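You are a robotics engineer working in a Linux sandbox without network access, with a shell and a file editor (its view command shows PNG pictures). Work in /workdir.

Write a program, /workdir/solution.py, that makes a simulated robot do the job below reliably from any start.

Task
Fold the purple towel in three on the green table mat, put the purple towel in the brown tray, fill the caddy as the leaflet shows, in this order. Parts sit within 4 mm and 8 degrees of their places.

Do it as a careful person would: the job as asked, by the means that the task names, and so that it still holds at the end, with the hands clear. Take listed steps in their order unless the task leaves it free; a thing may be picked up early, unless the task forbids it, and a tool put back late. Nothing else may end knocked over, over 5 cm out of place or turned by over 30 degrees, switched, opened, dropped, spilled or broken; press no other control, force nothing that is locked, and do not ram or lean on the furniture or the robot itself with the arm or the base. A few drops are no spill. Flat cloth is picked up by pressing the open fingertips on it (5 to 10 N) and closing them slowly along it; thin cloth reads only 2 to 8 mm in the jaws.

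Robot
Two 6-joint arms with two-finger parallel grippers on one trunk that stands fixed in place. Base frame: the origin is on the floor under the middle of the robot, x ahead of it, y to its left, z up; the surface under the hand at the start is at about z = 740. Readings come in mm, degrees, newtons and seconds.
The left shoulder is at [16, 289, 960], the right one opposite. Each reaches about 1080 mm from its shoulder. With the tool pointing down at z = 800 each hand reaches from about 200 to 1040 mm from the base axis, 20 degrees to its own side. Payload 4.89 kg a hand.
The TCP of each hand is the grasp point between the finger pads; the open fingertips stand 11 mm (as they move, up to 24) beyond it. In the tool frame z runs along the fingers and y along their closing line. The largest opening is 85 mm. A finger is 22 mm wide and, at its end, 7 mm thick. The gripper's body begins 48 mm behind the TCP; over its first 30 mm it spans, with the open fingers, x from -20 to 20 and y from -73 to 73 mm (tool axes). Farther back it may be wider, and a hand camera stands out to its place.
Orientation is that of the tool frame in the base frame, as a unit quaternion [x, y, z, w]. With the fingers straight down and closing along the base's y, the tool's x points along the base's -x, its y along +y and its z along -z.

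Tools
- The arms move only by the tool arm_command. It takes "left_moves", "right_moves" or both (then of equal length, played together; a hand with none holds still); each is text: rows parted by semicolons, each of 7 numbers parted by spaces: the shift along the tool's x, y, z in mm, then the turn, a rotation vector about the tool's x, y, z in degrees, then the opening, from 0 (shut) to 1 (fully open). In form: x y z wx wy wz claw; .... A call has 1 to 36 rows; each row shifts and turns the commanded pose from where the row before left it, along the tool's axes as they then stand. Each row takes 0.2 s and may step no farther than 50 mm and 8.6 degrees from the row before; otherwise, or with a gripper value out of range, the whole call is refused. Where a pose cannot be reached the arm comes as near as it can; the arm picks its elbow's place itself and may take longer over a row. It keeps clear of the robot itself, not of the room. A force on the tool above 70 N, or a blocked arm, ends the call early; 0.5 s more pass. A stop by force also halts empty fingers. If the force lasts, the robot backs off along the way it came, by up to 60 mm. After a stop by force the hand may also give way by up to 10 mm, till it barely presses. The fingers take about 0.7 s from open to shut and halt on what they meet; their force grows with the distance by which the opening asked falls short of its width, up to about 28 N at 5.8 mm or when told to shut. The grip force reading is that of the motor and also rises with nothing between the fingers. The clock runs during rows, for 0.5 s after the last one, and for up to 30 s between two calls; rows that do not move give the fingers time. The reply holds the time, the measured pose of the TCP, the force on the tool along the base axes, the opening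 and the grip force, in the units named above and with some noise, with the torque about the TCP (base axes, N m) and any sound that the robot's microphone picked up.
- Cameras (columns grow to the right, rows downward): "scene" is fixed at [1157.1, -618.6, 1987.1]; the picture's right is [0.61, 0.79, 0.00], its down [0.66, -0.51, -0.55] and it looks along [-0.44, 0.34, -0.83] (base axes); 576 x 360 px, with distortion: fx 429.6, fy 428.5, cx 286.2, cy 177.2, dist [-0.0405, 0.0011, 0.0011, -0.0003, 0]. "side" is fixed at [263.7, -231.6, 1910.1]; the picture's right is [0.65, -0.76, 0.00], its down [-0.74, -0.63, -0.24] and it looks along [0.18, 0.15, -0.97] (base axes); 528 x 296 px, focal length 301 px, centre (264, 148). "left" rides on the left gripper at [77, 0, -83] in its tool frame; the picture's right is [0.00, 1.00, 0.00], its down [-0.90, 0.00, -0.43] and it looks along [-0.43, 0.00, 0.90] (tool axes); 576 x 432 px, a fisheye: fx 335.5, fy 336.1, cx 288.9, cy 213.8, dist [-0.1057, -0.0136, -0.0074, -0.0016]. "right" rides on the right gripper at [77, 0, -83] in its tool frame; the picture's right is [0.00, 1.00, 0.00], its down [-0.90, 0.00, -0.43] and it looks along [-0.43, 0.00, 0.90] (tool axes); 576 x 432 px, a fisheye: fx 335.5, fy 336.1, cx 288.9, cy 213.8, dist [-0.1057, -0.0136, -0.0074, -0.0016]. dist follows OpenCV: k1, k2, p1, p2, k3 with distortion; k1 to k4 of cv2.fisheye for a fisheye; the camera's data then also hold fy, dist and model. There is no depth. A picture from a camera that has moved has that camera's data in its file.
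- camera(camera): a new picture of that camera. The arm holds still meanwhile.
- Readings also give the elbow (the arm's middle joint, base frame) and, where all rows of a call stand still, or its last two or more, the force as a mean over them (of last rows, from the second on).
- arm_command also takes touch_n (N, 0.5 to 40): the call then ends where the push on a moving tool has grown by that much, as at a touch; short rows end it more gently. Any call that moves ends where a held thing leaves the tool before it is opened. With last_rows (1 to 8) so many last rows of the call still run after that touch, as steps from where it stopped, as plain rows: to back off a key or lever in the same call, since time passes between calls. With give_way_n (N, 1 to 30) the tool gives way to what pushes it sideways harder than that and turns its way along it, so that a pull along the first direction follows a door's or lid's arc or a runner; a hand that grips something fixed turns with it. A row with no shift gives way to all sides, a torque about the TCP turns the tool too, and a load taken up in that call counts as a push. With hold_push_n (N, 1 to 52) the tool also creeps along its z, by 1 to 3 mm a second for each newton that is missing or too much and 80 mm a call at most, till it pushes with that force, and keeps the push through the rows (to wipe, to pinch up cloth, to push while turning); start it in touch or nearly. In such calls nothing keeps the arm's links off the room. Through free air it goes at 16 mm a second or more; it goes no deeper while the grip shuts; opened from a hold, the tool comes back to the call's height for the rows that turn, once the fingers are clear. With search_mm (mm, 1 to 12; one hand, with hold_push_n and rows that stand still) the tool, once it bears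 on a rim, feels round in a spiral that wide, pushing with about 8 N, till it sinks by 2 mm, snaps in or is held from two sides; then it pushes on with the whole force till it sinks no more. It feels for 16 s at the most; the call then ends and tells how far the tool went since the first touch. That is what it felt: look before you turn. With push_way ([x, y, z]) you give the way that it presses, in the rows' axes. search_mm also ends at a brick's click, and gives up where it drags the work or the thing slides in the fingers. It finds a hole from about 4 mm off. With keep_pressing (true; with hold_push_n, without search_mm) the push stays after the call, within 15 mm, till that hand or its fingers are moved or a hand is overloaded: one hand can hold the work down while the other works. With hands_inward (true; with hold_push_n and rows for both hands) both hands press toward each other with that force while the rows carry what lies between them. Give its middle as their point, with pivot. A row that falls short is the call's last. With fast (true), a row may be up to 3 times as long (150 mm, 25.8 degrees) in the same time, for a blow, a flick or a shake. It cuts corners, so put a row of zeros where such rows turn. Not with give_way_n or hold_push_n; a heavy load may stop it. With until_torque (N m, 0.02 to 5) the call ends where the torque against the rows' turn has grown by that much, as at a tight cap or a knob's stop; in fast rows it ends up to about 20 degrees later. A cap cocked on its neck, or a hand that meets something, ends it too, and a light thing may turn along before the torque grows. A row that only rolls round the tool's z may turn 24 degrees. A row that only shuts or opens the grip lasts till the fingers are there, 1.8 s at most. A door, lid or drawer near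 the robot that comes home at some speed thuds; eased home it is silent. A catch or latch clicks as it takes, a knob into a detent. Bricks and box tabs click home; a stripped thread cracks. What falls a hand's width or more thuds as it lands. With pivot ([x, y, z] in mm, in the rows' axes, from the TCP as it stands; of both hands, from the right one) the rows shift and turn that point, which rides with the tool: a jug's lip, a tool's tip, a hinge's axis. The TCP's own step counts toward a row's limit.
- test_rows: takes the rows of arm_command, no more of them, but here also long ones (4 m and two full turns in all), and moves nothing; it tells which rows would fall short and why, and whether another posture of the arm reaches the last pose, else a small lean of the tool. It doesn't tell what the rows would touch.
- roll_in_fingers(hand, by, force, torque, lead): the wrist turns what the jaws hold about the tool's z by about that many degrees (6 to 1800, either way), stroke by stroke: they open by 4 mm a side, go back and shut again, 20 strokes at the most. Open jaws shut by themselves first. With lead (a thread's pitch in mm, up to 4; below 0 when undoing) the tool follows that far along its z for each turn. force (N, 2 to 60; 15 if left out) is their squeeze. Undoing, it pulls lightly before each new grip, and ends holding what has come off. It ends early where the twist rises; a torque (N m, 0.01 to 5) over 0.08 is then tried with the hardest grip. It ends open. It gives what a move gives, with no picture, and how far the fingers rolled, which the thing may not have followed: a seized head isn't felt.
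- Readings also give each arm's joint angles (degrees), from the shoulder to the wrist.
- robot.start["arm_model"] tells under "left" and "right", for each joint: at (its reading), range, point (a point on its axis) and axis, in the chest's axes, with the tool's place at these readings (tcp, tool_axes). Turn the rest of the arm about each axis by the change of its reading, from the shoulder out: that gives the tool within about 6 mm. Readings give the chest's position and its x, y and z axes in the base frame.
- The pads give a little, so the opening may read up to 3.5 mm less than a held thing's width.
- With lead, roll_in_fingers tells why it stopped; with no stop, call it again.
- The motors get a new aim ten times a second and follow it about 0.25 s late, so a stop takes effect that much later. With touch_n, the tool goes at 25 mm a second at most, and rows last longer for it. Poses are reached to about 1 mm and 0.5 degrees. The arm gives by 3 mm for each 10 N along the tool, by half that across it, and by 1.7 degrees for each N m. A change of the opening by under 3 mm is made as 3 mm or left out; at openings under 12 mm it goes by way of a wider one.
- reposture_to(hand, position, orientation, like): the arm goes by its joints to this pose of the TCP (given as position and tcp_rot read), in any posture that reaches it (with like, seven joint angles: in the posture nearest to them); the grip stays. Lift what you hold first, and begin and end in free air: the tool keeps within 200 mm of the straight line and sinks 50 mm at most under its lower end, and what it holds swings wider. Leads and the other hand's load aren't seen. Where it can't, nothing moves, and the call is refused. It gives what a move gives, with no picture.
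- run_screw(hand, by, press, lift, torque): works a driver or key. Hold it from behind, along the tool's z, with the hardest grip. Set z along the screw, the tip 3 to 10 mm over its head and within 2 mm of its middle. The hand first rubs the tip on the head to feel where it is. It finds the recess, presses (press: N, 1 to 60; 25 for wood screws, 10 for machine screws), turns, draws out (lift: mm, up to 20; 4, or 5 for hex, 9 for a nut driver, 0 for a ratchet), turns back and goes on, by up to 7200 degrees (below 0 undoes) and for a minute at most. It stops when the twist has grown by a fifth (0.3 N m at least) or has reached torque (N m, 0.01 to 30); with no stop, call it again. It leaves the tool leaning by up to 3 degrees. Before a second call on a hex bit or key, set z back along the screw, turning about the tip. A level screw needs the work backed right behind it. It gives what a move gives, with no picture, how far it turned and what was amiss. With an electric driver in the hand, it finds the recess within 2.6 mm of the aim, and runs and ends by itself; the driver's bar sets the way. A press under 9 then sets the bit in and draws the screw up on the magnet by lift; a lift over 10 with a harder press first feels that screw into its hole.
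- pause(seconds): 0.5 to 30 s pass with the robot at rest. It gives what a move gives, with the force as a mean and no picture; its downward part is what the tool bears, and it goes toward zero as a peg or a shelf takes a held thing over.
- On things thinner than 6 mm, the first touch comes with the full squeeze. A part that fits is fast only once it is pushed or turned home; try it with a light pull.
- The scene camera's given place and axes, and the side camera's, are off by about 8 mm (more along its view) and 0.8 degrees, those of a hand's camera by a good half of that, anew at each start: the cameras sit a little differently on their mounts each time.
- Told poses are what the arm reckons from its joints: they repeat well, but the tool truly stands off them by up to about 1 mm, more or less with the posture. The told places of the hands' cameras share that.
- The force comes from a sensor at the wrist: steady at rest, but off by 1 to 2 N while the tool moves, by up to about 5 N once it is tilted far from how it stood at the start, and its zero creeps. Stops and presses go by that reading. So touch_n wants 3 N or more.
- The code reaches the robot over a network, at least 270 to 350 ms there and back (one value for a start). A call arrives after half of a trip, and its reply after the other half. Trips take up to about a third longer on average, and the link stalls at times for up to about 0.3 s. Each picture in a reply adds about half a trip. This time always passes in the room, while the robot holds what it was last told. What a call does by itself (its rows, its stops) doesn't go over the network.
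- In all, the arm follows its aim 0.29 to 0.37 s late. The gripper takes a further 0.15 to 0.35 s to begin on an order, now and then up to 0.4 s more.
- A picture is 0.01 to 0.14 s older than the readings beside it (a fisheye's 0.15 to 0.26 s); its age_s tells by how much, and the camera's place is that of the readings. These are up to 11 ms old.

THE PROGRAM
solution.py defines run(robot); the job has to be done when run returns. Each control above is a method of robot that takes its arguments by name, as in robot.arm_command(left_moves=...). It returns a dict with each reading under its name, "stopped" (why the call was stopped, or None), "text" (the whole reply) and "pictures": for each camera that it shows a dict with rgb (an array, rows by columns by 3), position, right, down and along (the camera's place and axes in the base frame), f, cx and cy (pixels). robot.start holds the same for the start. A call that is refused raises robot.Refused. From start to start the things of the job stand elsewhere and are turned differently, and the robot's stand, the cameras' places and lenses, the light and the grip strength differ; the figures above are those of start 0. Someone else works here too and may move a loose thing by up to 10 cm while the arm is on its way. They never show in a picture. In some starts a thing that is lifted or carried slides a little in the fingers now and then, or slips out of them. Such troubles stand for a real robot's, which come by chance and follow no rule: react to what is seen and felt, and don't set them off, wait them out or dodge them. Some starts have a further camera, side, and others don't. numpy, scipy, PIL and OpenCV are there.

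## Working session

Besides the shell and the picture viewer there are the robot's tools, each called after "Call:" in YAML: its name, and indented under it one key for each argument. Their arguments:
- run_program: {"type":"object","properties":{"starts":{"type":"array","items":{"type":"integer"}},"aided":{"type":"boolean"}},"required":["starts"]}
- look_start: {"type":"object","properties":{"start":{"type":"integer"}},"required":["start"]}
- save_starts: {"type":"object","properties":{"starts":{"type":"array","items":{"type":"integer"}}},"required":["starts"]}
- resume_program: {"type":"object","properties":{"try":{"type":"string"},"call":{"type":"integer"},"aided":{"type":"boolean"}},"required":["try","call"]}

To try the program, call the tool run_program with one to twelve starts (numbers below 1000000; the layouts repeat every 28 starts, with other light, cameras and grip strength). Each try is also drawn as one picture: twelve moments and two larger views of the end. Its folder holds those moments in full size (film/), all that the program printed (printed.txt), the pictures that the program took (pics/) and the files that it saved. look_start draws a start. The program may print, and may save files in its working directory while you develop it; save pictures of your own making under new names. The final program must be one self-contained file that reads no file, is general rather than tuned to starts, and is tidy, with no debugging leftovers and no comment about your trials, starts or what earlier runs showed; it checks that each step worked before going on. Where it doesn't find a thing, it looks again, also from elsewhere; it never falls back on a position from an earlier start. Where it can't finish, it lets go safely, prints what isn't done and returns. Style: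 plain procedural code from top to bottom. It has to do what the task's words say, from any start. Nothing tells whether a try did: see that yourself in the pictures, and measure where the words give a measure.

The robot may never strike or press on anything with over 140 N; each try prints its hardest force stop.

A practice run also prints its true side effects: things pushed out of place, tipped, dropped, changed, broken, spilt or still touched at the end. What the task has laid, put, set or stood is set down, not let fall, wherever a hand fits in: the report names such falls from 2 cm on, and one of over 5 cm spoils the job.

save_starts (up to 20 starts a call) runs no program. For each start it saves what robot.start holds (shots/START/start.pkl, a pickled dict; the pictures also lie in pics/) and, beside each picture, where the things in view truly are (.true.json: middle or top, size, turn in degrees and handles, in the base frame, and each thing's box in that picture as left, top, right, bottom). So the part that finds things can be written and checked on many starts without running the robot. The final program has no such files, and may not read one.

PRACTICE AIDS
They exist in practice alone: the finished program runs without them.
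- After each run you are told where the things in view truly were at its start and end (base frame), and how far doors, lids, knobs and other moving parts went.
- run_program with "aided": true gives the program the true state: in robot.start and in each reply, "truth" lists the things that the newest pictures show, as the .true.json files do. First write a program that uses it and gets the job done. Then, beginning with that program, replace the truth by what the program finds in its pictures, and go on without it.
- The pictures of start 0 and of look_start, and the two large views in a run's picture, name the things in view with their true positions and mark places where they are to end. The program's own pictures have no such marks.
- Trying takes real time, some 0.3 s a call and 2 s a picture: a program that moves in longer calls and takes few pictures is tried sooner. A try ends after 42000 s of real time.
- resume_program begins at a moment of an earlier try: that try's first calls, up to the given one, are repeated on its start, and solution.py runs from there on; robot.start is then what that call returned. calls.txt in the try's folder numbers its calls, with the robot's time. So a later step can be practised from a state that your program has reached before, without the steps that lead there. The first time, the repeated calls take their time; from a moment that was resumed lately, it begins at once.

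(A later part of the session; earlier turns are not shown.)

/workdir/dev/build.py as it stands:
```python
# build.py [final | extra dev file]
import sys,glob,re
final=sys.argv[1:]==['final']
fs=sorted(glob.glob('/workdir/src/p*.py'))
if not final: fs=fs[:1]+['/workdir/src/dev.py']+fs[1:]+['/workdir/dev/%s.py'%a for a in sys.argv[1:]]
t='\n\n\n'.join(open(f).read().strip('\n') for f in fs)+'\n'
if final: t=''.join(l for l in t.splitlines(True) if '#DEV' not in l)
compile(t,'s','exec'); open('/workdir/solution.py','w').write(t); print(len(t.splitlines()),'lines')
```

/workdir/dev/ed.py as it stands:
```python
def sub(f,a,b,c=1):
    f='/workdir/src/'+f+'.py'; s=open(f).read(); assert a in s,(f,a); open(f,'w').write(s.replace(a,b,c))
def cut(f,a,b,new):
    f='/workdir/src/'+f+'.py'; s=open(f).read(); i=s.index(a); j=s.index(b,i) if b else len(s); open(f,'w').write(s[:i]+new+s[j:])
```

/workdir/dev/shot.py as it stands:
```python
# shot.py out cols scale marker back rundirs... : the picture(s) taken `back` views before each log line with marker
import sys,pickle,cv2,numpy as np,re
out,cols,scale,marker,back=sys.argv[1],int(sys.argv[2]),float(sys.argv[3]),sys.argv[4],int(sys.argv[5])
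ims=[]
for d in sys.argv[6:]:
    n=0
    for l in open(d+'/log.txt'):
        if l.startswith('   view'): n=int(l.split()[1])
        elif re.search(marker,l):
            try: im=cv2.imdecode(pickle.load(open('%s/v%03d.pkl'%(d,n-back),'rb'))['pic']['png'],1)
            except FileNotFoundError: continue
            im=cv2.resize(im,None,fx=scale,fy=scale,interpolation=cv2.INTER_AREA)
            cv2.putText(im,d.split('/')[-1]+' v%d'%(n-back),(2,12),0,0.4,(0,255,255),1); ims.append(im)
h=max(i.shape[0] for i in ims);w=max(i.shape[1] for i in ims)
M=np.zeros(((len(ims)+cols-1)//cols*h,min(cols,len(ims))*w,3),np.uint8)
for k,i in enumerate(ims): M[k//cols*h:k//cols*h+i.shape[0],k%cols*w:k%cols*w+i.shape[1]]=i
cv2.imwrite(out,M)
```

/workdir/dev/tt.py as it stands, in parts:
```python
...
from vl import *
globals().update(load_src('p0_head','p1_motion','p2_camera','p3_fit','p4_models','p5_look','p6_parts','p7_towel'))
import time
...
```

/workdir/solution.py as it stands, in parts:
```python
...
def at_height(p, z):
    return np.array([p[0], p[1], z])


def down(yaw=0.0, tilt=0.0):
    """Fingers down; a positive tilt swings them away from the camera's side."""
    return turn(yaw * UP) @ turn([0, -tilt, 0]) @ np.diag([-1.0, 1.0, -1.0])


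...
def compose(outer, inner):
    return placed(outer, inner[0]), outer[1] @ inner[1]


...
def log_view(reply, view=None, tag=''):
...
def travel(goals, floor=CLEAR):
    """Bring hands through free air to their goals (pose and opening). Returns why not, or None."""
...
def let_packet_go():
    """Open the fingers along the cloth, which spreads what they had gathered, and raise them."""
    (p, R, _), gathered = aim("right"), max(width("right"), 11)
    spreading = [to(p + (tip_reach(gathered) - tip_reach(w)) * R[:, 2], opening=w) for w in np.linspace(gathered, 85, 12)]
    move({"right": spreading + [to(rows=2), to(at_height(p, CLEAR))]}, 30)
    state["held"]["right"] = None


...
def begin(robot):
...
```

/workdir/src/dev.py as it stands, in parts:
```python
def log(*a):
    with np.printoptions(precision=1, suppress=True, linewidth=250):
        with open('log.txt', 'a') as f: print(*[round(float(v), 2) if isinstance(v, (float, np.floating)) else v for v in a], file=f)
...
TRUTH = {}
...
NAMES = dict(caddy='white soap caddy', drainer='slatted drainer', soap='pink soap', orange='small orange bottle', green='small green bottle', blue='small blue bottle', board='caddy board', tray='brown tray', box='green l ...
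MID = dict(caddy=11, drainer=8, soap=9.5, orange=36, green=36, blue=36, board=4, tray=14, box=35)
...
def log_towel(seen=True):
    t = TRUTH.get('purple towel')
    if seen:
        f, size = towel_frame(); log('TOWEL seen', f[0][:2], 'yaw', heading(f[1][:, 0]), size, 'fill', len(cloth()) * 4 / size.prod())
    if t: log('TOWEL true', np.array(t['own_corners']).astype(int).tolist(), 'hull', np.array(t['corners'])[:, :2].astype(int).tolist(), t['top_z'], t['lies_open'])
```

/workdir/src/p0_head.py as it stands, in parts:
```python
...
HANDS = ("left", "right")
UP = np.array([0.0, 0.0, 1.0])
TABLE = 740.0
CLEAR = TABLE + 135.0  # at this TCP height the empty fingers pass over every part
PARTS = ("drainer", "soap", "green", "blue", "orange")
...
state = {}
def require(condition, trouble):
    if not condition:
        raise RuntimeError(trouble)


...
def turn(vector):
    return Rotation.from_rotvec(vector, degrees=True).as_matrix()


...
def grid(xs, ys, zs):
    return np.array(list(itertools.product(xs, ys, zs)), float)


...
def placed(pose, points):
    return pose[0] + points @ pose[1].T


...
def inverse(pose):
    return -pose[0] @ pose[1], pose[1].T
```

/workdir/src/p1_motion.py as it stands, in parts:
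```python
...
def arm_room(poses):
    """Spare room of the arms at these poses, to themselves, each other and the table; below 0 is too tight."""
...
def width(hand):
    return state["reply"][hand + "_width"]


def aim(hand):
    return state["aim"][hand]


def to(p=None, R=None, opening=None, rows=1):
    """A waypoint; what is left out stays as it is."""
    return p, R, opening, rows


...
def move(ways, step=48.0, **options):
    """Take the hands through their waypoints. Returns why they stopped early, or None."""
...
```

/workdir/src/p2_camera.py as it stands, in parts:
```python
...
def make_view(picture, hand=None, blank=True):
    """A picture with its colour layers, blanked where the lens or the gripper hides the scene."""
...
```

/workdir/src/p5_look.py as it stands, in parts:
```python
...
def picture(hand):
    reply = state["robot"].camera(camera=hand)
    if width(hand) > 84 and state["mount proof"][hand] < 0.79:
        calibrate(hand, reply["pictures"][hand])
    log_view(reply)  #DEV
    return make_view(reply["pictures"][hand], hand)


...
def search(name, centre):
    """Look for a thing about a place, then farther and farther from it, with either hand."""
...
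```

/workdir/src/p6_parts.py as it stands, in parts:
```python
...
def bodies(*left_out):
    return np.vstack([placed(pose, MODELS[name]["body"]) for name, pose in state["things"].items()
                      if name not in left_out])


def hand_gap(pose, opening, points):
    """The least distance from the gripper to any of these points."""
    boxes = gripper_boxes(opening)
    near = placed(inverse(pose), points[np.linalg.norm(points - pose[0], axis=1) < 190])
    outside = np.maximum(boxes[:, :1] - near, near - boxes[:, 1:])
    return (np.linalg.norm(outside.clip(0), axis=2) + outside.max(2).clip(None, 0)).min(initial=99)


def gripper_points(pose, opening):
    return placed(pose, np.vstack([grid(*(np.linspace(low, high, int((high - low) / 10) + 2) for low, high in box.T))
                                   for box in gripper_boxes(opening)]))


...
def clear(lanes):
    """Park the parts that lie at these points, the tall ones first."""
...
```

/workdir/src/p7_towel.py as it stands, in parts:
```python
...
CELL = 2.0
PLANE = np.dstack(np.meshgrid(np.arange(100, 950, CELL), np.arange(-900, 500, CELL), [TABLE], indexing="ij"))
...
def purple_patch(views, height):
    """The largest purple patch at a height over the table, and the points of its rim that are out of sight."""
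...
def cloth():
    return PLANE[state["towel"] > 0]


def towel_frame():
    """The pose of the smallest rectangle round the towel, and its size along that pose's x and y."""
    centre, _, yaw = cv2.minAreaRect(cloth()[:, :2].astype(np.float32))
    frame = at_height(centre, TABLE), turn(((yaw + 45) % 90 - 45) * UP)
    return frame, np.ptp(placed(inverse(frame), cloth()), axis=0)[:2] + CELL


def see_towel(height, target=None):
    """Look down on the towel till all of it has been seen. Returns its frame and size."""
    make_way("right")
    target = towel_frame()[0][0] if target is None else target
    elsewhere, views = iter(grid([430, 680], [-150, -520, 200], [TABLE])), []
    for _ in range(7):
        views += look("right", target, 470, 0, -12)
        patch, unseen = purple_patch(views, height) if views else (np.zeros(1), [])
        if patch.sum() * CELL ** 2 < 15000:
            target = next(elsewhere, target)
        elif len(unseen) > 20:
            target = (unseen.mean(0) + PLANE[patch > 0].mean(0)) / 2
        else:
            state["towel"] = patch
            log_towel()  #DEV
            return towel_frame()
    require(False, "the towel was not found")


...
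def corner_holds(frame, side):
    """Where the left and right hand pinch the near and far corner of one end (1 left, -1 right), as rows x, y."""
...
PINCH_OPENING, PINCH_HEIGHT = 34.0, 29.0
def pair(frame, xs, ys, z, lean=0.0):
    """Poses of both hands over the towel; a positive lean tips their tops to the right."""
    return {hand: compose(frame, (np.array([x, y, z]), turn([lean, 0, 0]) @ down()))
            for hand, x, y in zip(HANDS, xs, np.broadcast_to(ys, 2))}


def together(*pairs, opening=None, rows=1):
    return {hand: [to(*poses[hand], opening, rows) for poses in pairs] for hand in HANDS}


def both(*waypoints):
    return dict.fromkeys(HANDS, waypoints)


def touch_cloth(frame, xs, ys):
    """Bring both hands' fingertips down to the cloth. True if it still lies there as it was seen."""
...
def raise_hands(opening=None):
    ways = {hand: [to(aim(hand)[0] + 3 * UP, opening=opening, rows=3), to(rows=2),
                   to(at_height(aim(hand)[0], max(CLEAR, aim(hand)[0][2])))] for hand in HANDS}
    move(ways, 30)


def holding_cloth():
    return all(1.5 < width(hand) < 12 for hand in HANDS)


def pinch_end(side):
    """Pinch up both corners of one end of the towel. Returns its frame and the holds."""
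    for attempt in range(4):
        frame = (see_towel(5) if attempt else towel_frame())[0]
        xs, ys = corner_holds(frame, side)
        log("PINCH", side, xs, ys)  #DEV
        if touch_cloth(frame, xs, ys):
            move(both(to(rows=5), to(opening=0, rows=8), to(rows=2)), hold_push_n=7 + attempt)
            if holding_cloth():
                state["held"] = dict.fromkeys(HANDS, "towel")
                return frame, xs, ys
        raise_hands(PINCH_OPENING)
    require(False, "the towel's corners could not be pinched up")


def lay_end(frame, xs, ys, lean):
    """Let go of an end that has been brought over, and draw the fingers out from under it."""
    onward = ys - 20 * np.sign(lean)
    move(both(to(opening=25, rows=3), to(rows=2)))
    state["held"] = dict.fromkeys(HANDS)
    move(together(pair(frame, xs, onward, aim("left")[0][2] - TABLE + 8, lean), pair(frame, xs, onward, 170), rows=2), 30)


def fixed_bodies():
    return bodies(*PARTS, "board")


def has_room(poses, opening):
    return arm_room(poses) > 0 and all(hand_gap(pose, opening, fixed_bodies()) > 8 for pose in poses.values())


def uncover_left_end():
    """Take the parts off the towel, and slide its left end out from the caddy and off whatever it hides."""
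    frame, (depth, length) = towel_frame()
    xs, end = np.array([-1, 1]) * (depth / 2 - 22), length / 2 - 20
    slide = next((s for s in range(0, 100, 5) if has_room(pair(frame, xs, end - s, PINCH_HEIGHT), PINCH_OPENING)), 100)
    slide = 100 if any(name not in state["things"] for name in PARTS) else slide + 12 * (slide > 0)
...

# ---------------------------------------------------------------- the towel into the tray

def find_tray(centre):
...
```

```bash
cd /workdir && python3 - <<'EOF'
import sys; sys.path.insert(0,'dev')
from ed import *
cut('p7_towel','def holding_cloth():','# ---------------------------------------------------------------- the towel into the tray','''def holding_cloth():
    return all(1.5 < width(hand) < 16 for hand in HANDS)


def has_room(frame, xs, ys, left_out=()):
    """Whether both hands can come down on the towel here."""
    low, high = pair(frame, xs, ys, PINCH_HEIGHT), pair(frame, xs, ys, CLEAR - TABLE)
    return (min(arm_room(low), arm_room(high)) > 0
            and all(hand_gap(pose, PINCH_OPENING, bodies("board", *left_out)) > 6 for pose in low.values()))


def way_in(frame, xs, ys, side, left_out=()):
    """How far in from an end of the towel the hands first have room."""
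    way = next((s for s in range(0, 250, 5) if has_room(frame, xs, ys - side * s, left_out)), None)
    require(way is not None, "the hands have no room over the towel")
    return way


def slide_towel(side, distance):
    """Press on the towel as near to one end as the hands can go, and slide it toward that end."""
    for _ in range(3):
        frame = towel_frame()[0]
        xs, ys = corner_holds(frame, side)
        ys = ys + side * (distance - 25)
        ys = ys - side * way_in(frame, xs, ys, side)
        log("SLIDE", side, distance, ys)  #DEV
        pressed = touch_cloth(frame, xs, ys - side * distance)
        if pressed:
            move({hand: [to(rows=6), to(aim(hand)[0] + side * distance * frame[1][:, 1])] for hand in HANDS}, 6,
                 hold_push_n=5)
        raise_hands()
        see_towel()
        if pressed:
            return


def pinch_end(side):
    """Pinch up both corners of one end of the towel. Returns its frame and the holds."""
    for attempt in range(6):
        frame = towel_frame()[0]
        xs, ys = corner_holds(frame, side)
        lacking = way_in(frame, xs, ys, side)
        log("PINCH", side, xs, ys, lacking)  #DEV
        if lacking:
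            slide_towel(-side, lacking + 12)
            continue
        if touch_cloth(frame, xs, ys):
            move(both(to(rows=5), to(opening=0, rows=8), to(rows=2)), hold_push_n=7 + attempt / 2)
            if holding_cloth():
                state["held"] = dict.fromkeys(HANDS, "towel")
                return frame, xs, ys
        raise_hands(PINCH_OPENING)
        see_towel()
    require(False, "the towel's corners could not be pinched up")


def lay_back(frame, xs, ys):
    """Bring a held end down to where it was taken up, spread the pinches and let go."""
    move(together(pair(frame, xs, ys, PINCH_HEIGHT + 25), pair(frame, xs, ys, PINCH_HEIGHT + 4)), 25)
    move(together(pair(frame, xs, ys, PINCH_HEIGHT + 1), opening=45, rows=8), 25)
    raise_hands()


def lay_over(frame, xs, ys, lean):
    """Let go of an end that has been brought over, and stroke its hem flat with the open fingers."""
    onward, z = -np.sign(lean), PINCH_HEIGHT + 17
    move(both(to(opening=25, rows=3), to(rows=2)))
    move(together(pair(frame, xs, ys + 10 * onward, z - 2, 0.75 * lean), pair(frame, xs, ys + 60 * onward, z), rows=3), 30)
    raise_hands()


def carry_over(side, third):
    """Fold one end over the middle third in an arc. True if both corners stayed in the fingers all the way."""
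    frame, xs, ys = pinch_end(side)
    landing = ys - 2 * third + 75 if side > 0 else corner_holds(frame, 1)[1] - 8
    lean = side * next((a for a in (30, 25, 20, 15) if arm_room(pair(frame, xs, landing - 20 * side, 40, side * a)) > 0), 10)
    radius = (landing - ys) / 2
    arc = [pair(frame, xs, ys + radius * (1 - np.cos(np.pi * s)),
                PINCH_HEIGHT + 10 * s + 0.7 * abs(radius.mean()) * np.sin(np.pi * s), lean * s) for s in np.arange(1, 16) / 15]
    log("ARC", side, lean, radius)  #DEV
    held = not swing_over(together(*arc), 30) and holding_cloth()
    if abs(placed(inverse(frame), aim("right")[0])[1] - ys[1]) < abs(radius[1]):
        lay_back(frame, xs, ys)
    else:
        move(together(arc[-1]), 25)
        lay_over(frame, xs, landing, lean)
    return held


def hang_out(side, length):
    """Lift the towel by one end till a spoilt fold at the other end falls open, and lay it down again."""
    frame, xs, ys = pinch_end(side)
    tops = (pair(frame, xs, ys - side * (z - 50), z, lean) for z in np.arange(length, 100, -15) for lean in (0, 20, 40))
    top = next(poses for poses in tops if arm_room(poses) > 5)
    log("HANG", side, top["right"][0], top["right"][1][:, 2])  #DEV
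    move(together(pair(frame, xs, ys - side * 20, 80), top, top, rows=4), 25)
    picture("right"); log_towel(False)  #DEV
    lay_back(frame, xs, ys)


def lies_square(length):
    """Whether the towel was last seen as a full rectangle of about this length."""
    size = towel_frame()[1]
    log("SQUARE?", length, size, len(cloth()) * CELL ** 2 / size.prod())  #DEV
    return abs(size[1] - length) < 28 and size.prod() - len(cloth()) * CELL ** 2 < 14 * size.sum()


def fold_third(side, thirds, third):
    """Fold in one end of the towel, which is so many thirds long by now."""
    for _ in range(4):
        held = carry_over(side, third)
        before = towel_frame()[1][1]
        see_towel()
        if held and lies_square(before - third if side > 0 else third + 15):
            return
        if not lies_square(before - 10):
            hang_out(-side, thirds * third)
            see_towel()
    require(False, "the towel would not lie folded")


def uncover_left_end():
    """Take the parts off the towel, and slide its left end out from the caddy and off whatever it hides."""
    frame, (depth, length) = towel_frame()
    xs, end = np.array([-1, 1]) * (depth / 2 - 22), length / 2 - 20
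    slide = way_in(frame, xs, end, 1, PARTS)
    slide = 100 if any(name not in state["things"] for name in PARTS) else slide + 12 * (slide > 0)
    spread = placed(frame, grid(np.arange(-depth / 2, depth / 2, 5), np.arange(-length / 2, length / 2, 5), [5]))
    hands = [gripper_points(pose, PINCH_OPENING) for pose in pair(frame, xs, end - slide, PINCH_HEIGHT).values()]
    clear(np.vstack([spread, *hands]))
    if slide:
        see_towel()
        slide_towel(-1, slide)
    for name in PARTS:
        if name not in state["things"]:
            search(name, placed(frame, np.array([0, end, 0])))
    clear(np.vstack([spread, *hands]))


def fold_towel():
    views = [make_view(picture, name if name in HANDS else None) for name, picture in state["reply"]["pictures"].items()]
    glimpsed = PLANE[purple_patch(views, 5)[0] > 0]
    frame, (depth, length) = see_towel(5, glimpsed.mean(0) if len(glimpsed) else PLANE.mean((0, 1)))
    find_tray(placed(frame, np.array([0, -length / 2 - 150, 0])))
    survey(placed(frame, np.array([-20, length / 2 + 115, 0])))
    uncover_left_end()
    see_towel()
    fold_third(1, 3, length / 3)
    rucked = 2 * length / 3 - towel_frame()[1][1]
    if rucked > 15:
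        slide_towel(1, rucked + 12)
    fold_third(-1, 2, length / 3)


''')
sub('p7_towel','def see_towel(height, target=None):','def see_towel(height=7, target=None):')
sub('p7_towel','''    move(ways, 30)


def holding''','''    move(ways, 30)
    state["held"] = dict.fromkeys(HANDS)


def holding''')
EOF
cat >> src/dev.py <<'EOF'
def swing_over(ways, step): return move(ways, step)
def truth_survey(centre):
    for t in state['robot'].start['truth']: TRUTH.setdefault(t['name'], t)
    for n, N in NAMES.items():
        if N in TRUTH and n != 'tray':
            t = TRUTH[N]; state['things'][n] = (np.array(t['centre']) - MID[n] * UP, turn((t['yaw'] + 90 * (n in ('board', 'box'))) * UP))
def dev_rng():
    return state.setdefault('rng', np.random.default_rng(int(state['robot'].start['pictures']['scene']['position'][0] * 1000) % 100000))
EOF
cat > dev/x3.py <<'EOF'
survey = truth_survey
def fill_caddy(): pass
COUNT = []
def swing_over(ways, step):
    side = np.sign(ways['left'][0][0][1] - ways['left'][-1][0][1]); COUNT.append(side)
    if COUNT.count(side) > 2: return move(ways, step)
    k, hand = dev_rng().integers(2, 14), HANDS[dev_rng().integers(2)]
    log('FORCED SLIP', side, k, hand)
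    if move({h: w[:k] for h, w in ways.items()}, step): log('REAL SLIP'); return 'slip'
    move({hand: [to(aim(hand)[0] + 15 * UP, opening=30, rows=2), to(rows=3), to(opening=0)]})
    return 'slip'
EOF
python3 dev/build.py x3
```

```text
1480 lines
```

Call:
run_program:
  starts: [6,17,201,22]
  aided: true

```text
start 6: the program ran to its end; ended at 550 s after 201 calls; force stops 0; side effects: none; picture: runs/025_start6/film.png
truly, at the start (base frame, mm): purple towel middle [605.0, -209.0, 743.0], its own corners [[449.0, -433.0, 744.0], [747.0, -436.0, 743.0], [755.0, 6.0, 745.0], [457.0, 9.0, 743.0]], 100% lying open; green table mat top [605.0, -210.0, 740.0], turned -90.0 degrees; tray top [602.0, -614.0, 745.0], turned -103.0 degrees; white soap caddy middle [715.0, 124.0, 759.0], turned 169.0 degrees; slatted drainer middle [529.0, 227.0, 756.0], turned -74.0 degrees; pink soap middle [511.0, 109.0, 757.0], turned 172.0 degrees; small orange bottle middle [596.0, 89.0, 784.0], turned -74.0 degrees; small green bottle middle [632.0, -19.0, 781.0], turned -116.0 degrees; small blue bottle middle [445.0, 50.0, 776.0], turned -146.0 degrees; caddy board middle [638.0, 141.0, 744.0], turned -91.0 degrees; green linen box middle [733.0, 324.0, 775.0], turned -88.0 degrees; brown tray middle [602.0, -614.0, 754.0], turned -103.0 degrees
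truly, at the end (base frame, mm): purple towel middle [659.0, -82.0, 770.0], its own corners [[592.0, -113.0, 764.0], [762.0, -75.0, 743.0], [698.0, -95.0, 747.0], [574.0, -99.0, 748.0]], 17% lying open; green table mat top [605.0, -210.0, 740.0], turned -90.0 degrees; tray top [602.0, -614.0, 745.0], turned -103.0 degrees; white soap caddy middle [715.0, 124.0, 759.0], turned 169.0 degrees; slatted drainer middle [529.0, 227.0, 756.0], turned -74.0 degrees; pink soap middle [511.0, 109.0, 757.0], turned 172.0 degrees; small orange bottle middle [596.0, 89.0, 784.0], turned -74.0 degrees; small green bottle middle [599.0, 154.0, 784.0], turned -152.0 degrees; small blue bottle middle [613.0, 207.0, 784.0], turned 155.0 degrees; caddy board middle [638.0, 141.0, 744.0], turned -91.0 degrees; leaflet middle [977.0, -141.0, 873.0], turned -88.0 degrees; green linen box middle [733.0, 324.0, 775.0], turned -88.0 degrees
Stopped because the towel slipped out of the fingers. Not done: put it in the tray, fill the caddy.

start 17: the program ran to its end; ended at 543 s after 203 calls; force stops 0; side effects: none; picture: runs/025_start17/film.png
truly, at the start (base frame, mm): purple towel middle [555.0, -59.0, 743.0], its own corners [[399.0, -283.0, 744.0], [697.0, -285.0, 746.0], [705.0, 156.0, 745.0], [406.0, 159.0, 743.0]], 100% lying open; green table mat top [555.0, -60.0, 740.0], turned -90.0 degrees; tray top [552.0, -415.0, 745.0], turned -86.0 degrees; white soap caddy middle [667.0, 256.0, 759.0], turned -71.0 degrees; slatted drainer middle [388.0, 290.0, 756.0], turned -68.0 degrees; pink soap middle [455.0, 130.0, 755.0], turned -31.0 degrees; small orange bottle middle [495.0, 301.0, 784.0], turned -54.0 degrees; small green bottle middle [550.0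, 154.0, 781.0], turned -134.0 degrees; small blue bottle middle [529.0, 417.0, 753.0], turned -179.0 degrees; caddy board middle [540.0, 285.0, 744.0], turned -90.0 degrees; green linen box middle [711.0, 466.0, 775.0], turned -91.0 degrees; brown tray middle [552.0, -415.0, 754.0], turned -86.0 degrees
truly, at the end (base frame, mm): purple towel middle [608.0, -40.0, 773.0], its own corners [[535.0, -14.0, 773.0], [682.0, -6.0, 764.0], [648.0, -108.0, 744.0], [559.0, -74.0, 791.0]], 14% lying open; green table mat top [555.0, -60.0, 740.0], turned -90.0 degrees; tray top [552.0, -415.0, 745.0], turned -86.0 degrees; white soap caddy middle [667.0, 256.0, 759.0], turned -71.0 degrees; slatted drainer middle [388.0, 290.0, 756.0], turned -68.0 degrees; pink soap middle [437.0, 428.0, 749.0], turned -30.0 degrees; small orange bottle middle [495.0, 301.0, 784.0], turned -54.0 degrees; small green bottle middle [553.0, 219.0, 784.0], turned -120.0 degrees; small blue bottle middle [529.0, 417.0, 753.0], turned -179.0 degrees; leaflet middle [927.0, -27.0, 873.0], turned -81.0 degrees; caddy board middle [540.0, 285.0, 744.0], turned -90.0 degrees; green linen box middle [711.0, 466.0, 775.0], turned -91.0 degrees; brown tray middle [552.0, -415.0, 754.0], turned -86.0 degrees
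Stopped because the towel slipped out of the fingers. Not done: put it in the tray, fill the caddy.

start 201: the program ran to its end; ended at 629 s after 225 calls; force stops 0; side effects: none; picture: runs/025_start201/film.png
truly, at the start (base frame, mm): purple towel middle [405.0, -209.0, 743.0], its own corners [[249.0, -433.0, 744.0], [547.0, -436.0, 743.0], [555.0, 6.0, 745.0], [257.0, 9.0, 743.0]], 100% lying open; green table mat top [405.0, -210.0, 740.0], turned -90.0 degrees; tray top [396.0, -591.0, 745.0], turned -82.0 degrees; white soap caddy middle [511.0, 142.0, 759.0], turned -90.0 degrees; slatted drainer middle [268.0, 227.0, 753.0], turned 175.0 degrees; pink soap middle [316.0, 119.0, 757.0], turned -14.0 degrees; small orange bottle middle [419.0, 33.0, 776.0], turned 156.0 degrees; small green bottle middle [338.0, 39.0, 776.0], turned 112.0 degrees; small blue bottle middle [342.0, 222.0, 784.0], turned 63.0 degrees; leaflet middle [745.0, -185.0, 873.0], turned -105.0 degrees; caddy board middle [419.0, 142.0, 744.0], turned -90.0 degrees; green linen box middle [560.0, 320.0, 775.0], turned -90.0 degrees; teal t-shirt middle [740.0, -713.0, 770.0], its own corners (two of the hem, then the upper outer ends) [[686.0, -729.0, 741.0], [698.0, -667.0, 741.0], [722.0, -617.0, 741.0], [785.0, -731.0, 741.0]], the middle of its top edge [728.0, -662.0, 773.0], 21% lying open; brown tray middle [396.0, -591.0, 754.0], turned -82.0 degrees
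truly, at the end (base frame, mm): purple towel middle [425.0, -304.0, 749.0], its own corners [[273.0, -340.0, 753.0], [546.0, -433.0, 743.0], [557.0, -225.0, 745.0], [272.0, -199.0, 743.0]], 42% lying open; green table mat top [405.0, -210.0, 740.0], turned -90.0 degrees; tray top [396.0, -591.0, 745.0], turned -82.0 degrees; white soap caddy middle [511.0, 142.0, 759.0], turned -90.0 degrees; slatted drainer middle [268.0, 227.0, 753.0], turned 175.0 degrees; pink soap middle [316.0, 119.0, 757.0], turned -14.0 degrees; small orange bottle middle [392.0, 168.0, 784.0], turned 157.0 degrees; small green bottle middle [393.0, 77.0, 784.0], turned 112.0 degrees; small blue bottle middle [342.0, 222.0, 784.0], turned 63.0 degrees; brown tray middle [396.0, -591.0, 754.0], turned -82.0 degrees; green linen box middle [560.0, 320.0, 775.0], turned -90.0 degrees; caddy board middle [419.0, 142.0, 744.0], turned -90.0 degrees; leaflet middle [745.0, -185.0, 873.0], turned -105.0 degrees
Stopped because the towel's corners could not be pinched up. Not done: fold the towel, put it in the tray, fill the caddy.

start 22: the program ran to its end; ended at 833 s after 285 calls; force stops 0; side effects: none; picture: runs/025_start22/film.png
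truly, at the start (base frame, mm): purple towel middle [555.0, -109.0, 743.0], its own corners [[399.0, -333.0, 744.0], [697.0, -336.0, 743.0], [705.0, 106.0, 745.0], [407.0, 109.0, 743.0]], 100% lying open; green table mat top [555.0, -110.0, 740.0], turned -90.0 degrees; tray top [546.0, -528.0, 745.0], turned -95.0 degrees; white soap caddy middle [632.0, 235.0, 759.0], turned -90.0 degrees; slatted drainer middle [421.0, 326.0, 756.0], turned 124.0 degrees; pink soap middle [437.0, 120.0, 756.0], turned 109.0 degrees; small orange bottle middle [524.0, 77.0, 781.0], turned -38.0 degrees; small green bottle middle [521.0, 171.0, 784.0], turned 78.0 degrees; small blue bottle middle [532.0, 263.0, 784.0], turned -118.0 degrees; caddy board middle [540.0, 235.0, 744.0], turned -90.0 degrees; green linen box middle [706.0, 420.0, 775.0], turned -95.0 degrees; brown tray middle [546.0, -528.0, 754.0], turned -95.0 degrees; leaflet middle [917.0, -28.0, 873.0], turned -87.0 degrees
truly, at the end (base frame, mm): purple towel middle [562.0, -55.0, 752.0], its own corners [[426.0, -149.0, 743.0], [658.0, 18.0, 743.0], [646.0, 61.0, 753.0], [471.0, -130.0, 760.0]], 39% lying open; green table mat top [555.0, -110.0, 740.0], turned -90.0 degrees; tray top [546.0, -528.0, 745.0], turned -95.0 degrees; white soap caddy middle [632.0, 235.0, 759.0], turned -90.0 degrees; slatted drainer middle [421.0, 326.0, 756.0], turned 124.0 degrees; pink soap middle [515.0, 377.0, 749.0], turned 120.0 degrees; small orange bottle middle [462.0, 221.0, 784.0], turned -52.0 degrees; small green bottle middle [521.0, 171.0, 784.0], turned 78.0 degrees; small blue bottle middle [532.0, 263.0, 784.0], turned -118.0 degrees; brown tray middle [546.0, -528.0, 754.0], turned -95.0 degrees; caddy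 board middle [540.0, 235.0, 744.0], turned -90.0 degrees; green linen box middle [706.0, 420.0, 775.0], turned -95.0 degrees; banded pack of pillowcases middle [478.0, -886.0, 967.0], turned 179.0 degrees; banded pack of pillowcases middle [478.0, -886.0, 932.0], turned -178.0 degrees; banded pack of pillowcases middle [477.0, -886.0, 897.0], turned -178.0 degrees
Stopped because the towel would not lie folded. Not done: fold the towel, put it in the tray, fill the caddy.
```

```bash
cd /workdir; for d in runs/025_start{6,17,201,22}; do echo $d; grep -E "FORCED|REAL|^ARC|HANG|SLIDE|SQUARE|NO WAY|left the tool|out of reach|STOPPED" $d/log.txt | sed -E 's/ e \[[^]]*\]//g; s/ F \[[^]]*\]//g' | cut -c1-130 | tr '\n' '|'; echo; done; python3 dev/shot.py /tmp/m.png 7 0.4 "TOWEL seen" 0 runs/025_start{6,17}
```

```text
runs/025_start6
ARC 1 30 [-113.7 -113.7]|FORCED SLIP 1.0 6 right|   t=104.3 l [479.1 -34.1 813.5] w 0.3 r [733.1 -35.4 813.1] w 3.6  stopped in row 3 (left hand): the held thing left the tool; th|REAL SLIP|SQUARE? 439.51 [306.7 446. ] 0.94|ARC 1 30 [-113.7 -113.7]|FORCED SLIP 1.0 6 right|SQUARE? 435.97 [308.9 429. ] 0.89|HANG -1 [ 743.4    4.9 1193.6] [ 0.   0.3 -0.9]|ARC 1 30 [-113.7 -113.7]|SQUARE? 292.08 [310.1 294.1] 0.93|ARC -1 -30 [117.9 121.2]|FORCED SLIP -1.0 10 right|SQUARE? 284.13 [316.4 166.8] 0.91|HANG 1 [ 726.3 -348.2  997.4] [ 0.  0. -1.]|SLIDE 1 107 [191.3 180. ]|ARC -1 -30 [87.  52.2]|FORCED SLIP -1.0 8 left|   t=389.9 l [ 517.9 -194.4  797.2] w 0.0 r [ 738.1 -146.7  799.3] w 4.4  stopped in row 4 (left hand): the held thing left the to|REAL SLIP|SQUARE? 248.24 [308. 258.] 0.71|HANG 1 [ 738.  -288.4 1042.4] [ 0.  0. -1.]|ARC -1 -30 [102. 123.]|SQUARE? 166.21 [302.7 164.6] 0.93|   t=526.8 r [ 622.4  -82.2 1011.8] w 15.1  out of reach ['right hand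 out of reach, approached as far as the arm can: row 12 (row |STOPPED the towel slipped out of the fingers|   t=545.6 r [666.7 -82.4 831.4] w 31.3  out of reach ['right hand out of reach, approached as far as the arm can: row 8 (row 8: j|   t=548.1 l [440.7 462.1 996.4] w 85.2 r [664.4 -83.  853.5] w 31.3  out of reach ['right hand out of reach, approached as far as|
runs/025_start17
ARC 1 30 [-112.5 -112.5]|FORCED SLIP 1.0 5 left|   t=108.0 l [432.4 113.3 813.6] w 5.5 r [683.9 113.2 813.1] w 0.0  stopped in row 3 (right hand): the held thing left the tool; t|REAL SLIP|SQUARE? 438.75 [308.2 437.9] 0.93|SLIDE -1 17 [-187.  -188.1]|ARC 1 30 [-112.5 -112.5]|FORCED SLIP 1.0 2 left|SQUARE? 435.54 [302.5 446. ] 0.93|ARC 1 30 [-112.5 -112.5]|SQUARE? 296.01 [307.7 284.9] 0.94|SLIDE 1 27.09 [123.1 118.7]|ARC -1 -30 [114.2 112.1]|FORCED SLIP -1.0 7 right|SQUARE? 269.8 [306. 284.] 0.88|HANG 1 [ 686.  -237.9 1039.9] [ 0.  0. -1.]|ARC -1 -30 [115. 103.]|FORCED SLIP -1.0 4 left|SQUARE? 278.0 [302.6 290.5] 0.9|HANG 1 [ 684.9 -235.8 1039.9] [ 0.  0. -1.]|ARC -1 -30 [114.8 115.7]|SQUARE? 164.97 [324.3 151.6] 0.94|   t=517.4 r [ 574.8  -33.  1066.3] w 15.9  out of reach ['right hand out of reach, approached as far as the arm can: row 14 (row |STOPPED the towel slipped out of the fingers|   t=538.9 r [640.5 -35.8 838.7] w 31.8  out of reach ['right hand out of reach, approached as far as the arm can: row 9 (row 9: j|   t=541.3 l [ 442.3  462.3 1000. ] w 84.7 r [638.5 -36.5 863.5] w 31.8  out of reach ['right hand out of reach, approached as far|
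runs/025_start201
ARC 1 15 [-113.4 -113.4]|FORCED SLIP 1.0 6 right|SQUARE? 441.12 [307.4 424.6] 0.84|SLIDE 1 57 [223.2 149.7]|HANG -1 [ 522.    62.8 1192.8] [ 0.  0. -1.]|   t=175.4 l [ 268.1 -326.1  805.1] w 0.0 r [ 521.8 -325.5  806. ] w 5.8  stopped in row 4 (left hand): the held thing left the to|ARC 1 25 [-113.4 -113.4]|FORCED SLIP 1.0 10 right|SQUARE? 413.99 [312.  278.2] 0.85|HANG -1 [ 527.4   58.8 1192.8] [ 0.  0. -1.]|   t=263.7 l [ 273.4 -326.2  803.8] w 0.0 r [ 524.3 -329.6  806.2] w 4.3  stopped in row 4 (left hand): the held thing left the to|ARC 1 10 [-113.4 -113.4]|   t=311.6 l [ 280.  -340.8  792.4] w 5.8 r [ 535.8 -394.5  787.9] w 4.7  out of reach ['left hand out of reach, approached as far|   t=314.1 l [ 280.1 -340.7  792.6] w 5.8 r [ 535.7 -394.4  787.9] w 4.7  out of reach ['left hand out of reach, approached as far|SQUARE? 268.29 [325.7 141.9] 0.87|HANG -1 [ 627.7   -5.2 1192.8] [ 0.  0. -1.]|ARC 1 10 [-113.4 -113.4]|   t=412.4 l [ 296.4 -349.3  789.7] w 4.0 r [ 542.  -416.9  786.5] w 6.1  out of reach ['left hand out of reach, approached as far|SQUARE? 268.55 [346.1 198.5] 0.74|SLIDE 1 22 [15.1 74. ]|SLIDE 1 17 [14.   9.6]|STOPPED the towel's corners could not be pinched up|
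runs/025_start22
ARC 1 30 [-113.9 -113.9]|FORCED SLIP 1.0 10 left|SQUARE? 440.44 [310.8 303.4] 0.94|HANG -1 [ 680.8  105.7 1194.1] [ 0.   0.3 -0.9]|ARC 1 30 [-113.9 -113.9]|FORCED SLIP 1.0 13 right|SQUARE? 423.23 [311.1 284.1] 0.94|HANG -1 [ 680.5  109.7 1194.1] [ 0.   0.3 -0.9]|ARC 1 30 [-113.9 -113.9]|SQUARE? 294.04 [310.8 290.1] 0.93|ARC -1 -30 [117.  118.2]|FORCED SLIP -1.0 9 left|SQUARE? 280.12 [307.8 160.4] 0.94|HANG 1 [ 682.9 -288.6 1042.7] [ 0.  0. -1.]|   t=501.1 l [432.7 -44.8 812.1] w 0.0 r [687.2 -52.8 811.7] w 2.7  stopped in row 4 (left hand): the held thing left the tool; th|ARC -1 -30 [53.  49.2]|FORCED SLIP -1.0 6 left|SQUARE? 146.38 [316.6 165.4] 0.9|ARC -1 -30 [57.7 49.2]|SQUARE? 166.36 [323.6 102.8] 0.87|SQUARE? 155.38 [323.6 102.8] 0.87|HANG 1 [ 719.5 -137.   937.7] [ 0.  0. -1.]|ARC -1 -30 [46.1 48.1]|SQUARE? 166.36 [336.5 127.2] 0.78|SQUARE? 164.54 [336.5 127.2] 0.78|HANG 1 [665.4  13.  847.7] [ 0.  0. -1.]|STOPPED the towel would not lie folded|
```

View /tmp/m.png

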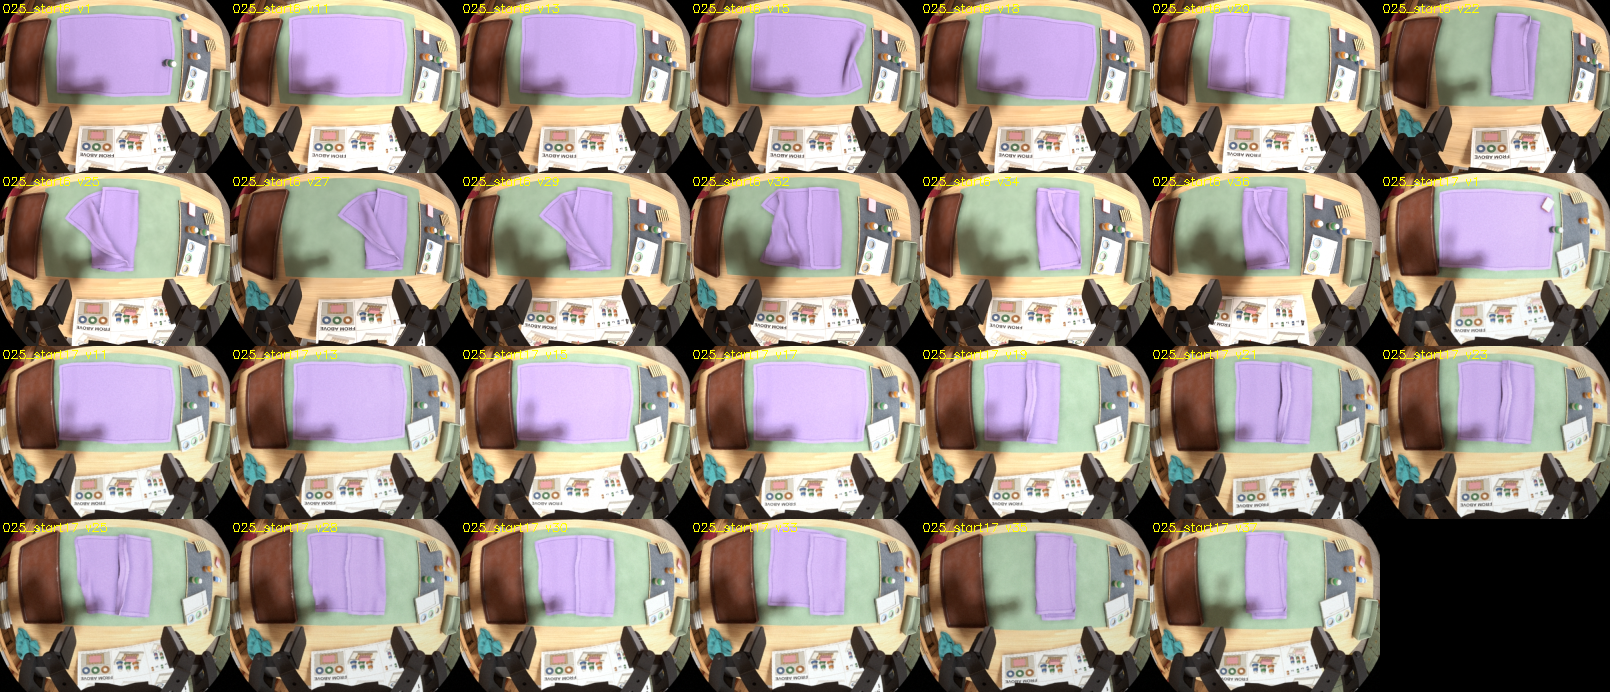

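```bash
cd /workdir && cat > dev/pinches.py <<'EOF'
import re,sys,glob
for d in sys.argv[1:]:
    L=[l for l in open(d+'/log.txt') if l.startswith(('   t=','PINCH'))]
    out=[]
    for i,l in enumerate(L[:-1]):
        if l.startswith('PINCH'): side=l.split()[1]
        if re.search(r"hold_push_n': ([7-9])",l) and ' l [' in l:
            n=next((x for x in L[i+1:] if x.startswith('   t=')),'')
            out.append('%s:%s>%s%s'%(side,'/'.join(re.findall(r' w ([\d.]+)',l)),'/'.join(re.findall(r' w ([\d.]+)',n)),' LOST' if 'left the tool' in n else ''))
    print(d[5:],' | '.join(out))
EOF
python3 dev/pinches.py runs/02[1245]_*
```

```text
021_start33 1:4.0/3.6>3.6/2.8
021_start36 
021_start48 
021_start55 1:3.9/3.9>3.9/3.9
022_start117 1:5.5/4.8>5.5/4.4 | -1:4.0/4.0>3.5/3.5
022_start145 1:3.2/4.0>3.2/4.0 | -1:7.2/4.0>3.6/3.6
022_start201 1:5.8/5.8>5.8/5.8 | -1:7.9/3.2>0.0/2.9 LOST
022_start229 1:3.6/2.5>3.6/2.5 | -1:4.0/4.0>3.6/4.0
022_start257 1:3.9/3.9>3.1/3.9 | -1:3.6/4.4>3.6/4.4
022_start33 1:5.2/4.0>4.8/3.2 | -1:4.0/4.4>4.0/4.0
022_start61 1:5.3/3.9>4.8/3.9 | -1:2.3/5.3>2.3/2.3
022_start89 1:3.5/6.8>3.5/3.5 | -1:4.0/3.5>4.0/3.5
024_start117 1:4.4/3.5>4.4/3.5
024_start145 1:4.0/3.6>3.6/3.6
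024_start173 1:7.2/0.0>34.0/34.0 | 1:4.0/2.9>3.6/2.9
024_start201 1:6.1/4.3>3.6/4.3
024_start229 1:3.6/6.5>3.2/2.5
024_start257 1:8.3/4.4>8.1/4.4
024_start33 1:3.6/3.6>3.2/2.8
024_start5 1:4.3/5.6>4.0/2.3
024_start61 1:3.7/5.5>3.7/5.3
024_start89 1:5.3/5.5>4.8/5.5
025_start17 1:7.0/5.5>5.5/0.0 LOST | 1:6.3/6.3>4.8/4.4 | 1:5.9/4.8>4.4/4.4 | -1:0.0/4.4>34.0/34.0 | -1:3.7/6.3>3.3/4.8 | 1:6.3/7.8>4.4/4.1 | -1:4.1/9.6>4.1/9.2 | 1:8.9/8.5>8.9/5.9 | -1:3.3/4.4>3.0/4.4
025_start201 1:8.3/5.8>7.9/5.8 | -1:4.3/7.2>0.0/5.8 LOST | 1:4.7/6.1>4.7/4.7 | -1:5.0/4.3>0.0/4.3 LOST | 1:6.5/7.2>5.8/4.7 | -1:8.3/6.1>7.6/3.6 | 1:4.3/6.5>4.0/6.1 | -1:4.3/0.0>33.8/33.8 | -1:6.5/0.0>34.6/33.8 | -1:7.6/0.0>33.8/33.8 | -1:7.9/0.0>33.8/33.8
025_start22 1:7.1/3.2>6.8/2.4 | -1:4.1/3.6>4.1/3.6 | 1:0.0/2.4>34.3/34.3 | 1:4.1/4.4>4.1/3.6 | -1:3.6/4.1>3.6/4.1 | 1:5.3/4.1>4.4/3.2 | -1:4.1/5.3>3.6/4.8 | 1:0.0/3.6>34.0/34.0 | 1:1.5/3.6>34.3/34.3 | 1:0.0/3.6>34.0/33.7 | 1:2.4/3.2>0.0/2.7 LOST | -1:8.3/8.0>8.0/6.8 | -1:4.4/7.7>4.1/7.1 | 1:0.0/8.0>34.0/34.3 | 1:0.0/7.1>33.7/34.0 | 1:6.0/8.0>3.2/7.1 | -1:4.4/7.7>4.4/6.5 | 1:10.4/7.1>10.0/6.0
025_start6 1:2.0/8.8>0.3/3.6 LOST | 1:3.2/3.2>2.7/2.7 | -1:4.1/4.4>4.1/4.1 | 1:3.2/8.3>2.4/3.2 | -1:4.1/4.4>3.6/4.1 | 1:6.8/7.7>6.5/7.7 | -1:3.6/6.0>0.0/4.4 LOST | 1:4.4/6.8>4.4/4.4 | -1:3.2/4.8>2.7/4.4
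```

```bash
cd /workdir && grep -h "t=526.8" runs/025_start6/log.txt | cut -c100-330; cat > /tmp/r2.py <<'EOF'
import sys,json,glob; sys.path.insert(0,'/workdir')
from solution import *
state['base']={'left':np.array([60,420,960.]),'right':np.array([60,-420,960.])}
for s in range(28):
    T={}
    for f in glob.glob('shots/%d/pics/*.true.json'%s):
        j=json.load(open(f))
        for t in (j if isinstance(j,list) else j['things']): T[t['name']]=t
    if 'brown tray' not in T: continue
    t=T['brown tray']; fr=(at_height(t['centre'],740),turn((t['yaw']+90)*UP))
    res=None
    for off in range(0,200,10):
        for lean,lr in itertools.product((0,-15,-30,-40,-50,-60),(0,-20)):
            P={'left':compose(fr,(np.array([-115,off,45.]),turn([lean,0,0])@down())),'right':compose(fr,(np.array([115,0,45.]),down(0,lr)))}
            if arm_room(P)>0: res=(off,lean,lr);break
        if res: break
    print(s,np.array(t['centre'][:2]),res,end=' | ')
EOF
python3 /tmp/r2.py
cat > dev/x4.py <<'EOF'
def tw(tag):
    state['reply'] = r = state['robot'].camera(camera='left'); log_view(r); log(tag); log_towel(False)
def run(robot):
    begin(robot)
    for t in robot.start['truth']: TRUTH[t['name']] = t
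    frame, size = see_towel(15, np.array([405, -160, 740.]))
    for yaw, F in ((0, 10), (90, 10)):
        c = frame[0]
        travel({'left': (c + (130, 380, 200), down(-110, 55), 85)})
        at = lambda z, y=0: to(*compose(frame, (np.array([0, y, z]), down(yaw))))
        travel({'right': (*at(135)[:2], 85)})
        move({'right': [at(57)]}, 20); move({'right': [at(28)]}, 5, touch_n=6)
        move({"right": [to(rows=4), to(opening=0, rows=14), to(rows=2)]}, hold_push_n=F); tw('PINCHED')
        for z in (100, 160, 220):
            move({'right': [at(z), to(rows=2)]}, 20); tw('LIFT %d' % z)
        move({'right': [at(110)]}, 12); tw('DOWN')
        move({'right': [at(40)]}, 12); move({"right": [to(rows=3)]}, hold_push_n=7)
        let_packet_go(); tw('RELEASED')
        frame, size = see_towel(15)
EOF
python3 dev/build.py x4
```

```text
'right hand out of reach, approached as far as the arm can: row 12 (row 12: joint 3 at its end (1 is at the shoulder); short by 13.0 mm and 1.0 degrees']
0 [ 493. -528.] (0, -30, 0) | 1 [ 612. -629.] (120, -40, 0) | 2 [ 602. -544.] (40, -40, 0) | 3 [ 499. -623.] (50, -40, 0) | 4 [ 467. -511.] (0, -30, 0) | 5 [ 396. -591.] (10, -40, -20) | 6 [ 602. -614.] (80, -50, 0) | 7 [ 545. -574.] (20, -40, 0) | 8 [ 565. -483.] (0, -15, 0) | 9 [ 506. -647.] (80, -40, 0) | 10 [ 579. -542.] (20, -40, 0) | 11 [ 551. -565.] (30, -40, 0) | 12 [ 562. -470.] (0, -30, 0) | 13 [ 509. -591.] (50, -40, 0) | 14 [ 423. -556.] (0, -30, 0) | 15 [ 404. -529.] (0, -30, -20) | 16 [ 540. -508.] (0, -30, 0) | 17 [ 552. -415.] (0, -15, 0) | 18 [ 457. -491.] (0, -30, 0) | 20 [ 524. -615.] (50, -40, 0) | 21 [ 568. -557.] (40, -40, 0) | 22 [ 546. -528.] (0, -30, 0) | 23 [ 560. -514.] (0, -30, 0) | 24 [ 555. -534.] (0, -40, 0) | 25 [ 395. -546.] (0, -40, -20) | 26 [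 459. -665.] (80, -40, 0) | 27 [ 401. -477.] (0, -30, -20) | 1488 lines
```

Call:
resume_program:
  try: "006_start15"
  call: 15
  aided: true

```text
start 15: the program crashed; ended at 72 s after 10 calls; force stops 0; side effects: gt towel is still touched; picture: runs/026_start15/film.png
truly, at the start (base frame, mm): purple towel middle [405.0, -160.0, 743.0], its own corners [[249.0, -383.0, 744.0], [547.0, -386.0, 743.0], [552.0, 56.0, 744.0], [258.0, 59.0, 743.0]], 100% lying open; green table mat top [405.0, -160.0, 740.0], turned -90.0 degrees; tray top [404.0, -529.0, 745.0], turned -82.0 degrees; white soap caddy middle [482.0, 185.0, 759.0], turned -90.0 degrees; slatted drainer middle [249.0, 244.0, 756.0], turned -72.0 degrees; pink soap middle [318.0, 133.0, 757.0], turned 83.0 degrees; small orange bottle middle [462.0, 83.0, 762.0], turned -78.0 degrees; small green bottle middle [358.0, 195.0, 784.0], turned 97.0 degrees; small blue bottle middle [350.0, 247.0, 784.0], turned -90.0 degrees; caddy board middle [390.0, 185.0, 744.0], turned -90.0 degrees; green linen box middle [559.0, 371.0, 775.0], turned -92.0 degrees; leaflet middle [752.0, -45.0, 873.0], turned -76.0 degrees; brown tray middle [404.0, -529.0, 754.0], turned -82.0 degrees; teal t-shirt middle [740.0, -663.0, 770.0], its own corners (two of the hem, then the upper outer ends) [[686.0, -679.0, 741.0], [698.0, -617.0, 741.0], [722.0, -567.0, 741.0], [785.0, -681.0, 741.0]], the middle of its top edge [728.0, -612.0, 773.0], 21% lying open
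truly, at the end (base frame, mm): purple towel middle [405.0, -63.0, 755.0], its own corners [[272.0, 18.0, 744.0], [529.0, 26.0, 748.0], [543.0, -106.0, 770.0], [272.0, -100.0, 765.0]], 27% lying open; green table mat top [405.0, -160.0, 740.0], turned -90.0 degrees; tray top [404.0, -529.0, 745.0], turned -82.0 degrees; white soap caddy middle [482.0, 185.0, 759.0], turned -90.0 degrees; slatted drainer middle [249.0, 244.0, 756.0], turned -72.0 degrees; pink soap middle [318.0, 133.0, 757.0], turned 83.0 degrees; small orange bottle middle [464.0, 87.0, 762.0], turned -66.0 degrees; small green bottle middle [358.0, 195.0, 784.0], turned 97.0 degrees; small blue bottle middle [350.0, 247.0, 784.0], turned -90.0 degrees; green linen box middle [559.0, 371.0, 775.0], turned -92.0 degrees; caddy board middle [390.0, 185.0, 744.0], turned -90.0 degrees; leaflet middle [752.0, -45.0, 873.0], turned -76.0 degrees
Traceback (most recent call last):
  File "solution.py", line 1482, in run
    move({"right": [to(rows=4), to(opening=0, rows=14), to(rows=2)]}, hold_push_n=F); tw('PINCHED')
                                                                                      ~~^^^^^^^^^^^
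  File "solution.py", line 1471, in tw
    state['reply'] = r = state['robot'].camera(camera='left'); log_view(r); log(tag); log_towel(False)
                                                               ~~~~~~~~^^^
  File "solution.py", line 107, in log_view
    pickle.dump(dict(pic=pic, cam=h, truth=dict(TRUTH), tag=tag, opening=width(h) if h in HANDS else 0, tool=measured(h) if h in HANDS else None, mount=state['mount'].get(h), things=dict(state['things'])), open('v%03d.pkl' % len(SHOTS), 'wb'))
                                                                         ~~~~~^^^
  File "solution.py", line 219, in width
    return state["reply"][hand + "_width"]
           ~~~~~~~~~~~~~~^^^^^^^^^^^^^^^^^
KeyError: 'left_width'
```

```bash
cd /workdir && sed -i "s/state\['reply'\] = r = /r = /" dev/x4.py && python3 dev/build.py x4; grep -E "NO WAY|TOWEL|hold" runs/026*/log.txt | cut -c1-200
```

```text
1488 lines
TOWEL seen [397.2 -54.7] yaw 3.18 [306.2 148.9] fill 0.93
TOWEL true [[254, 10, 743], [545, 25, 760], [553, -110, 767], [261, -105, 763]] hull [[254, 10], [258, -133], [552, -123], [545, 25]] 775.0 0.34
   t=70.1 r [398.  -54.6 774.1] e [0.8 0.1 6.1] F [ 0.2 -2.7 10.6] w 15.7 {'hold_push_n': 10}  
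```

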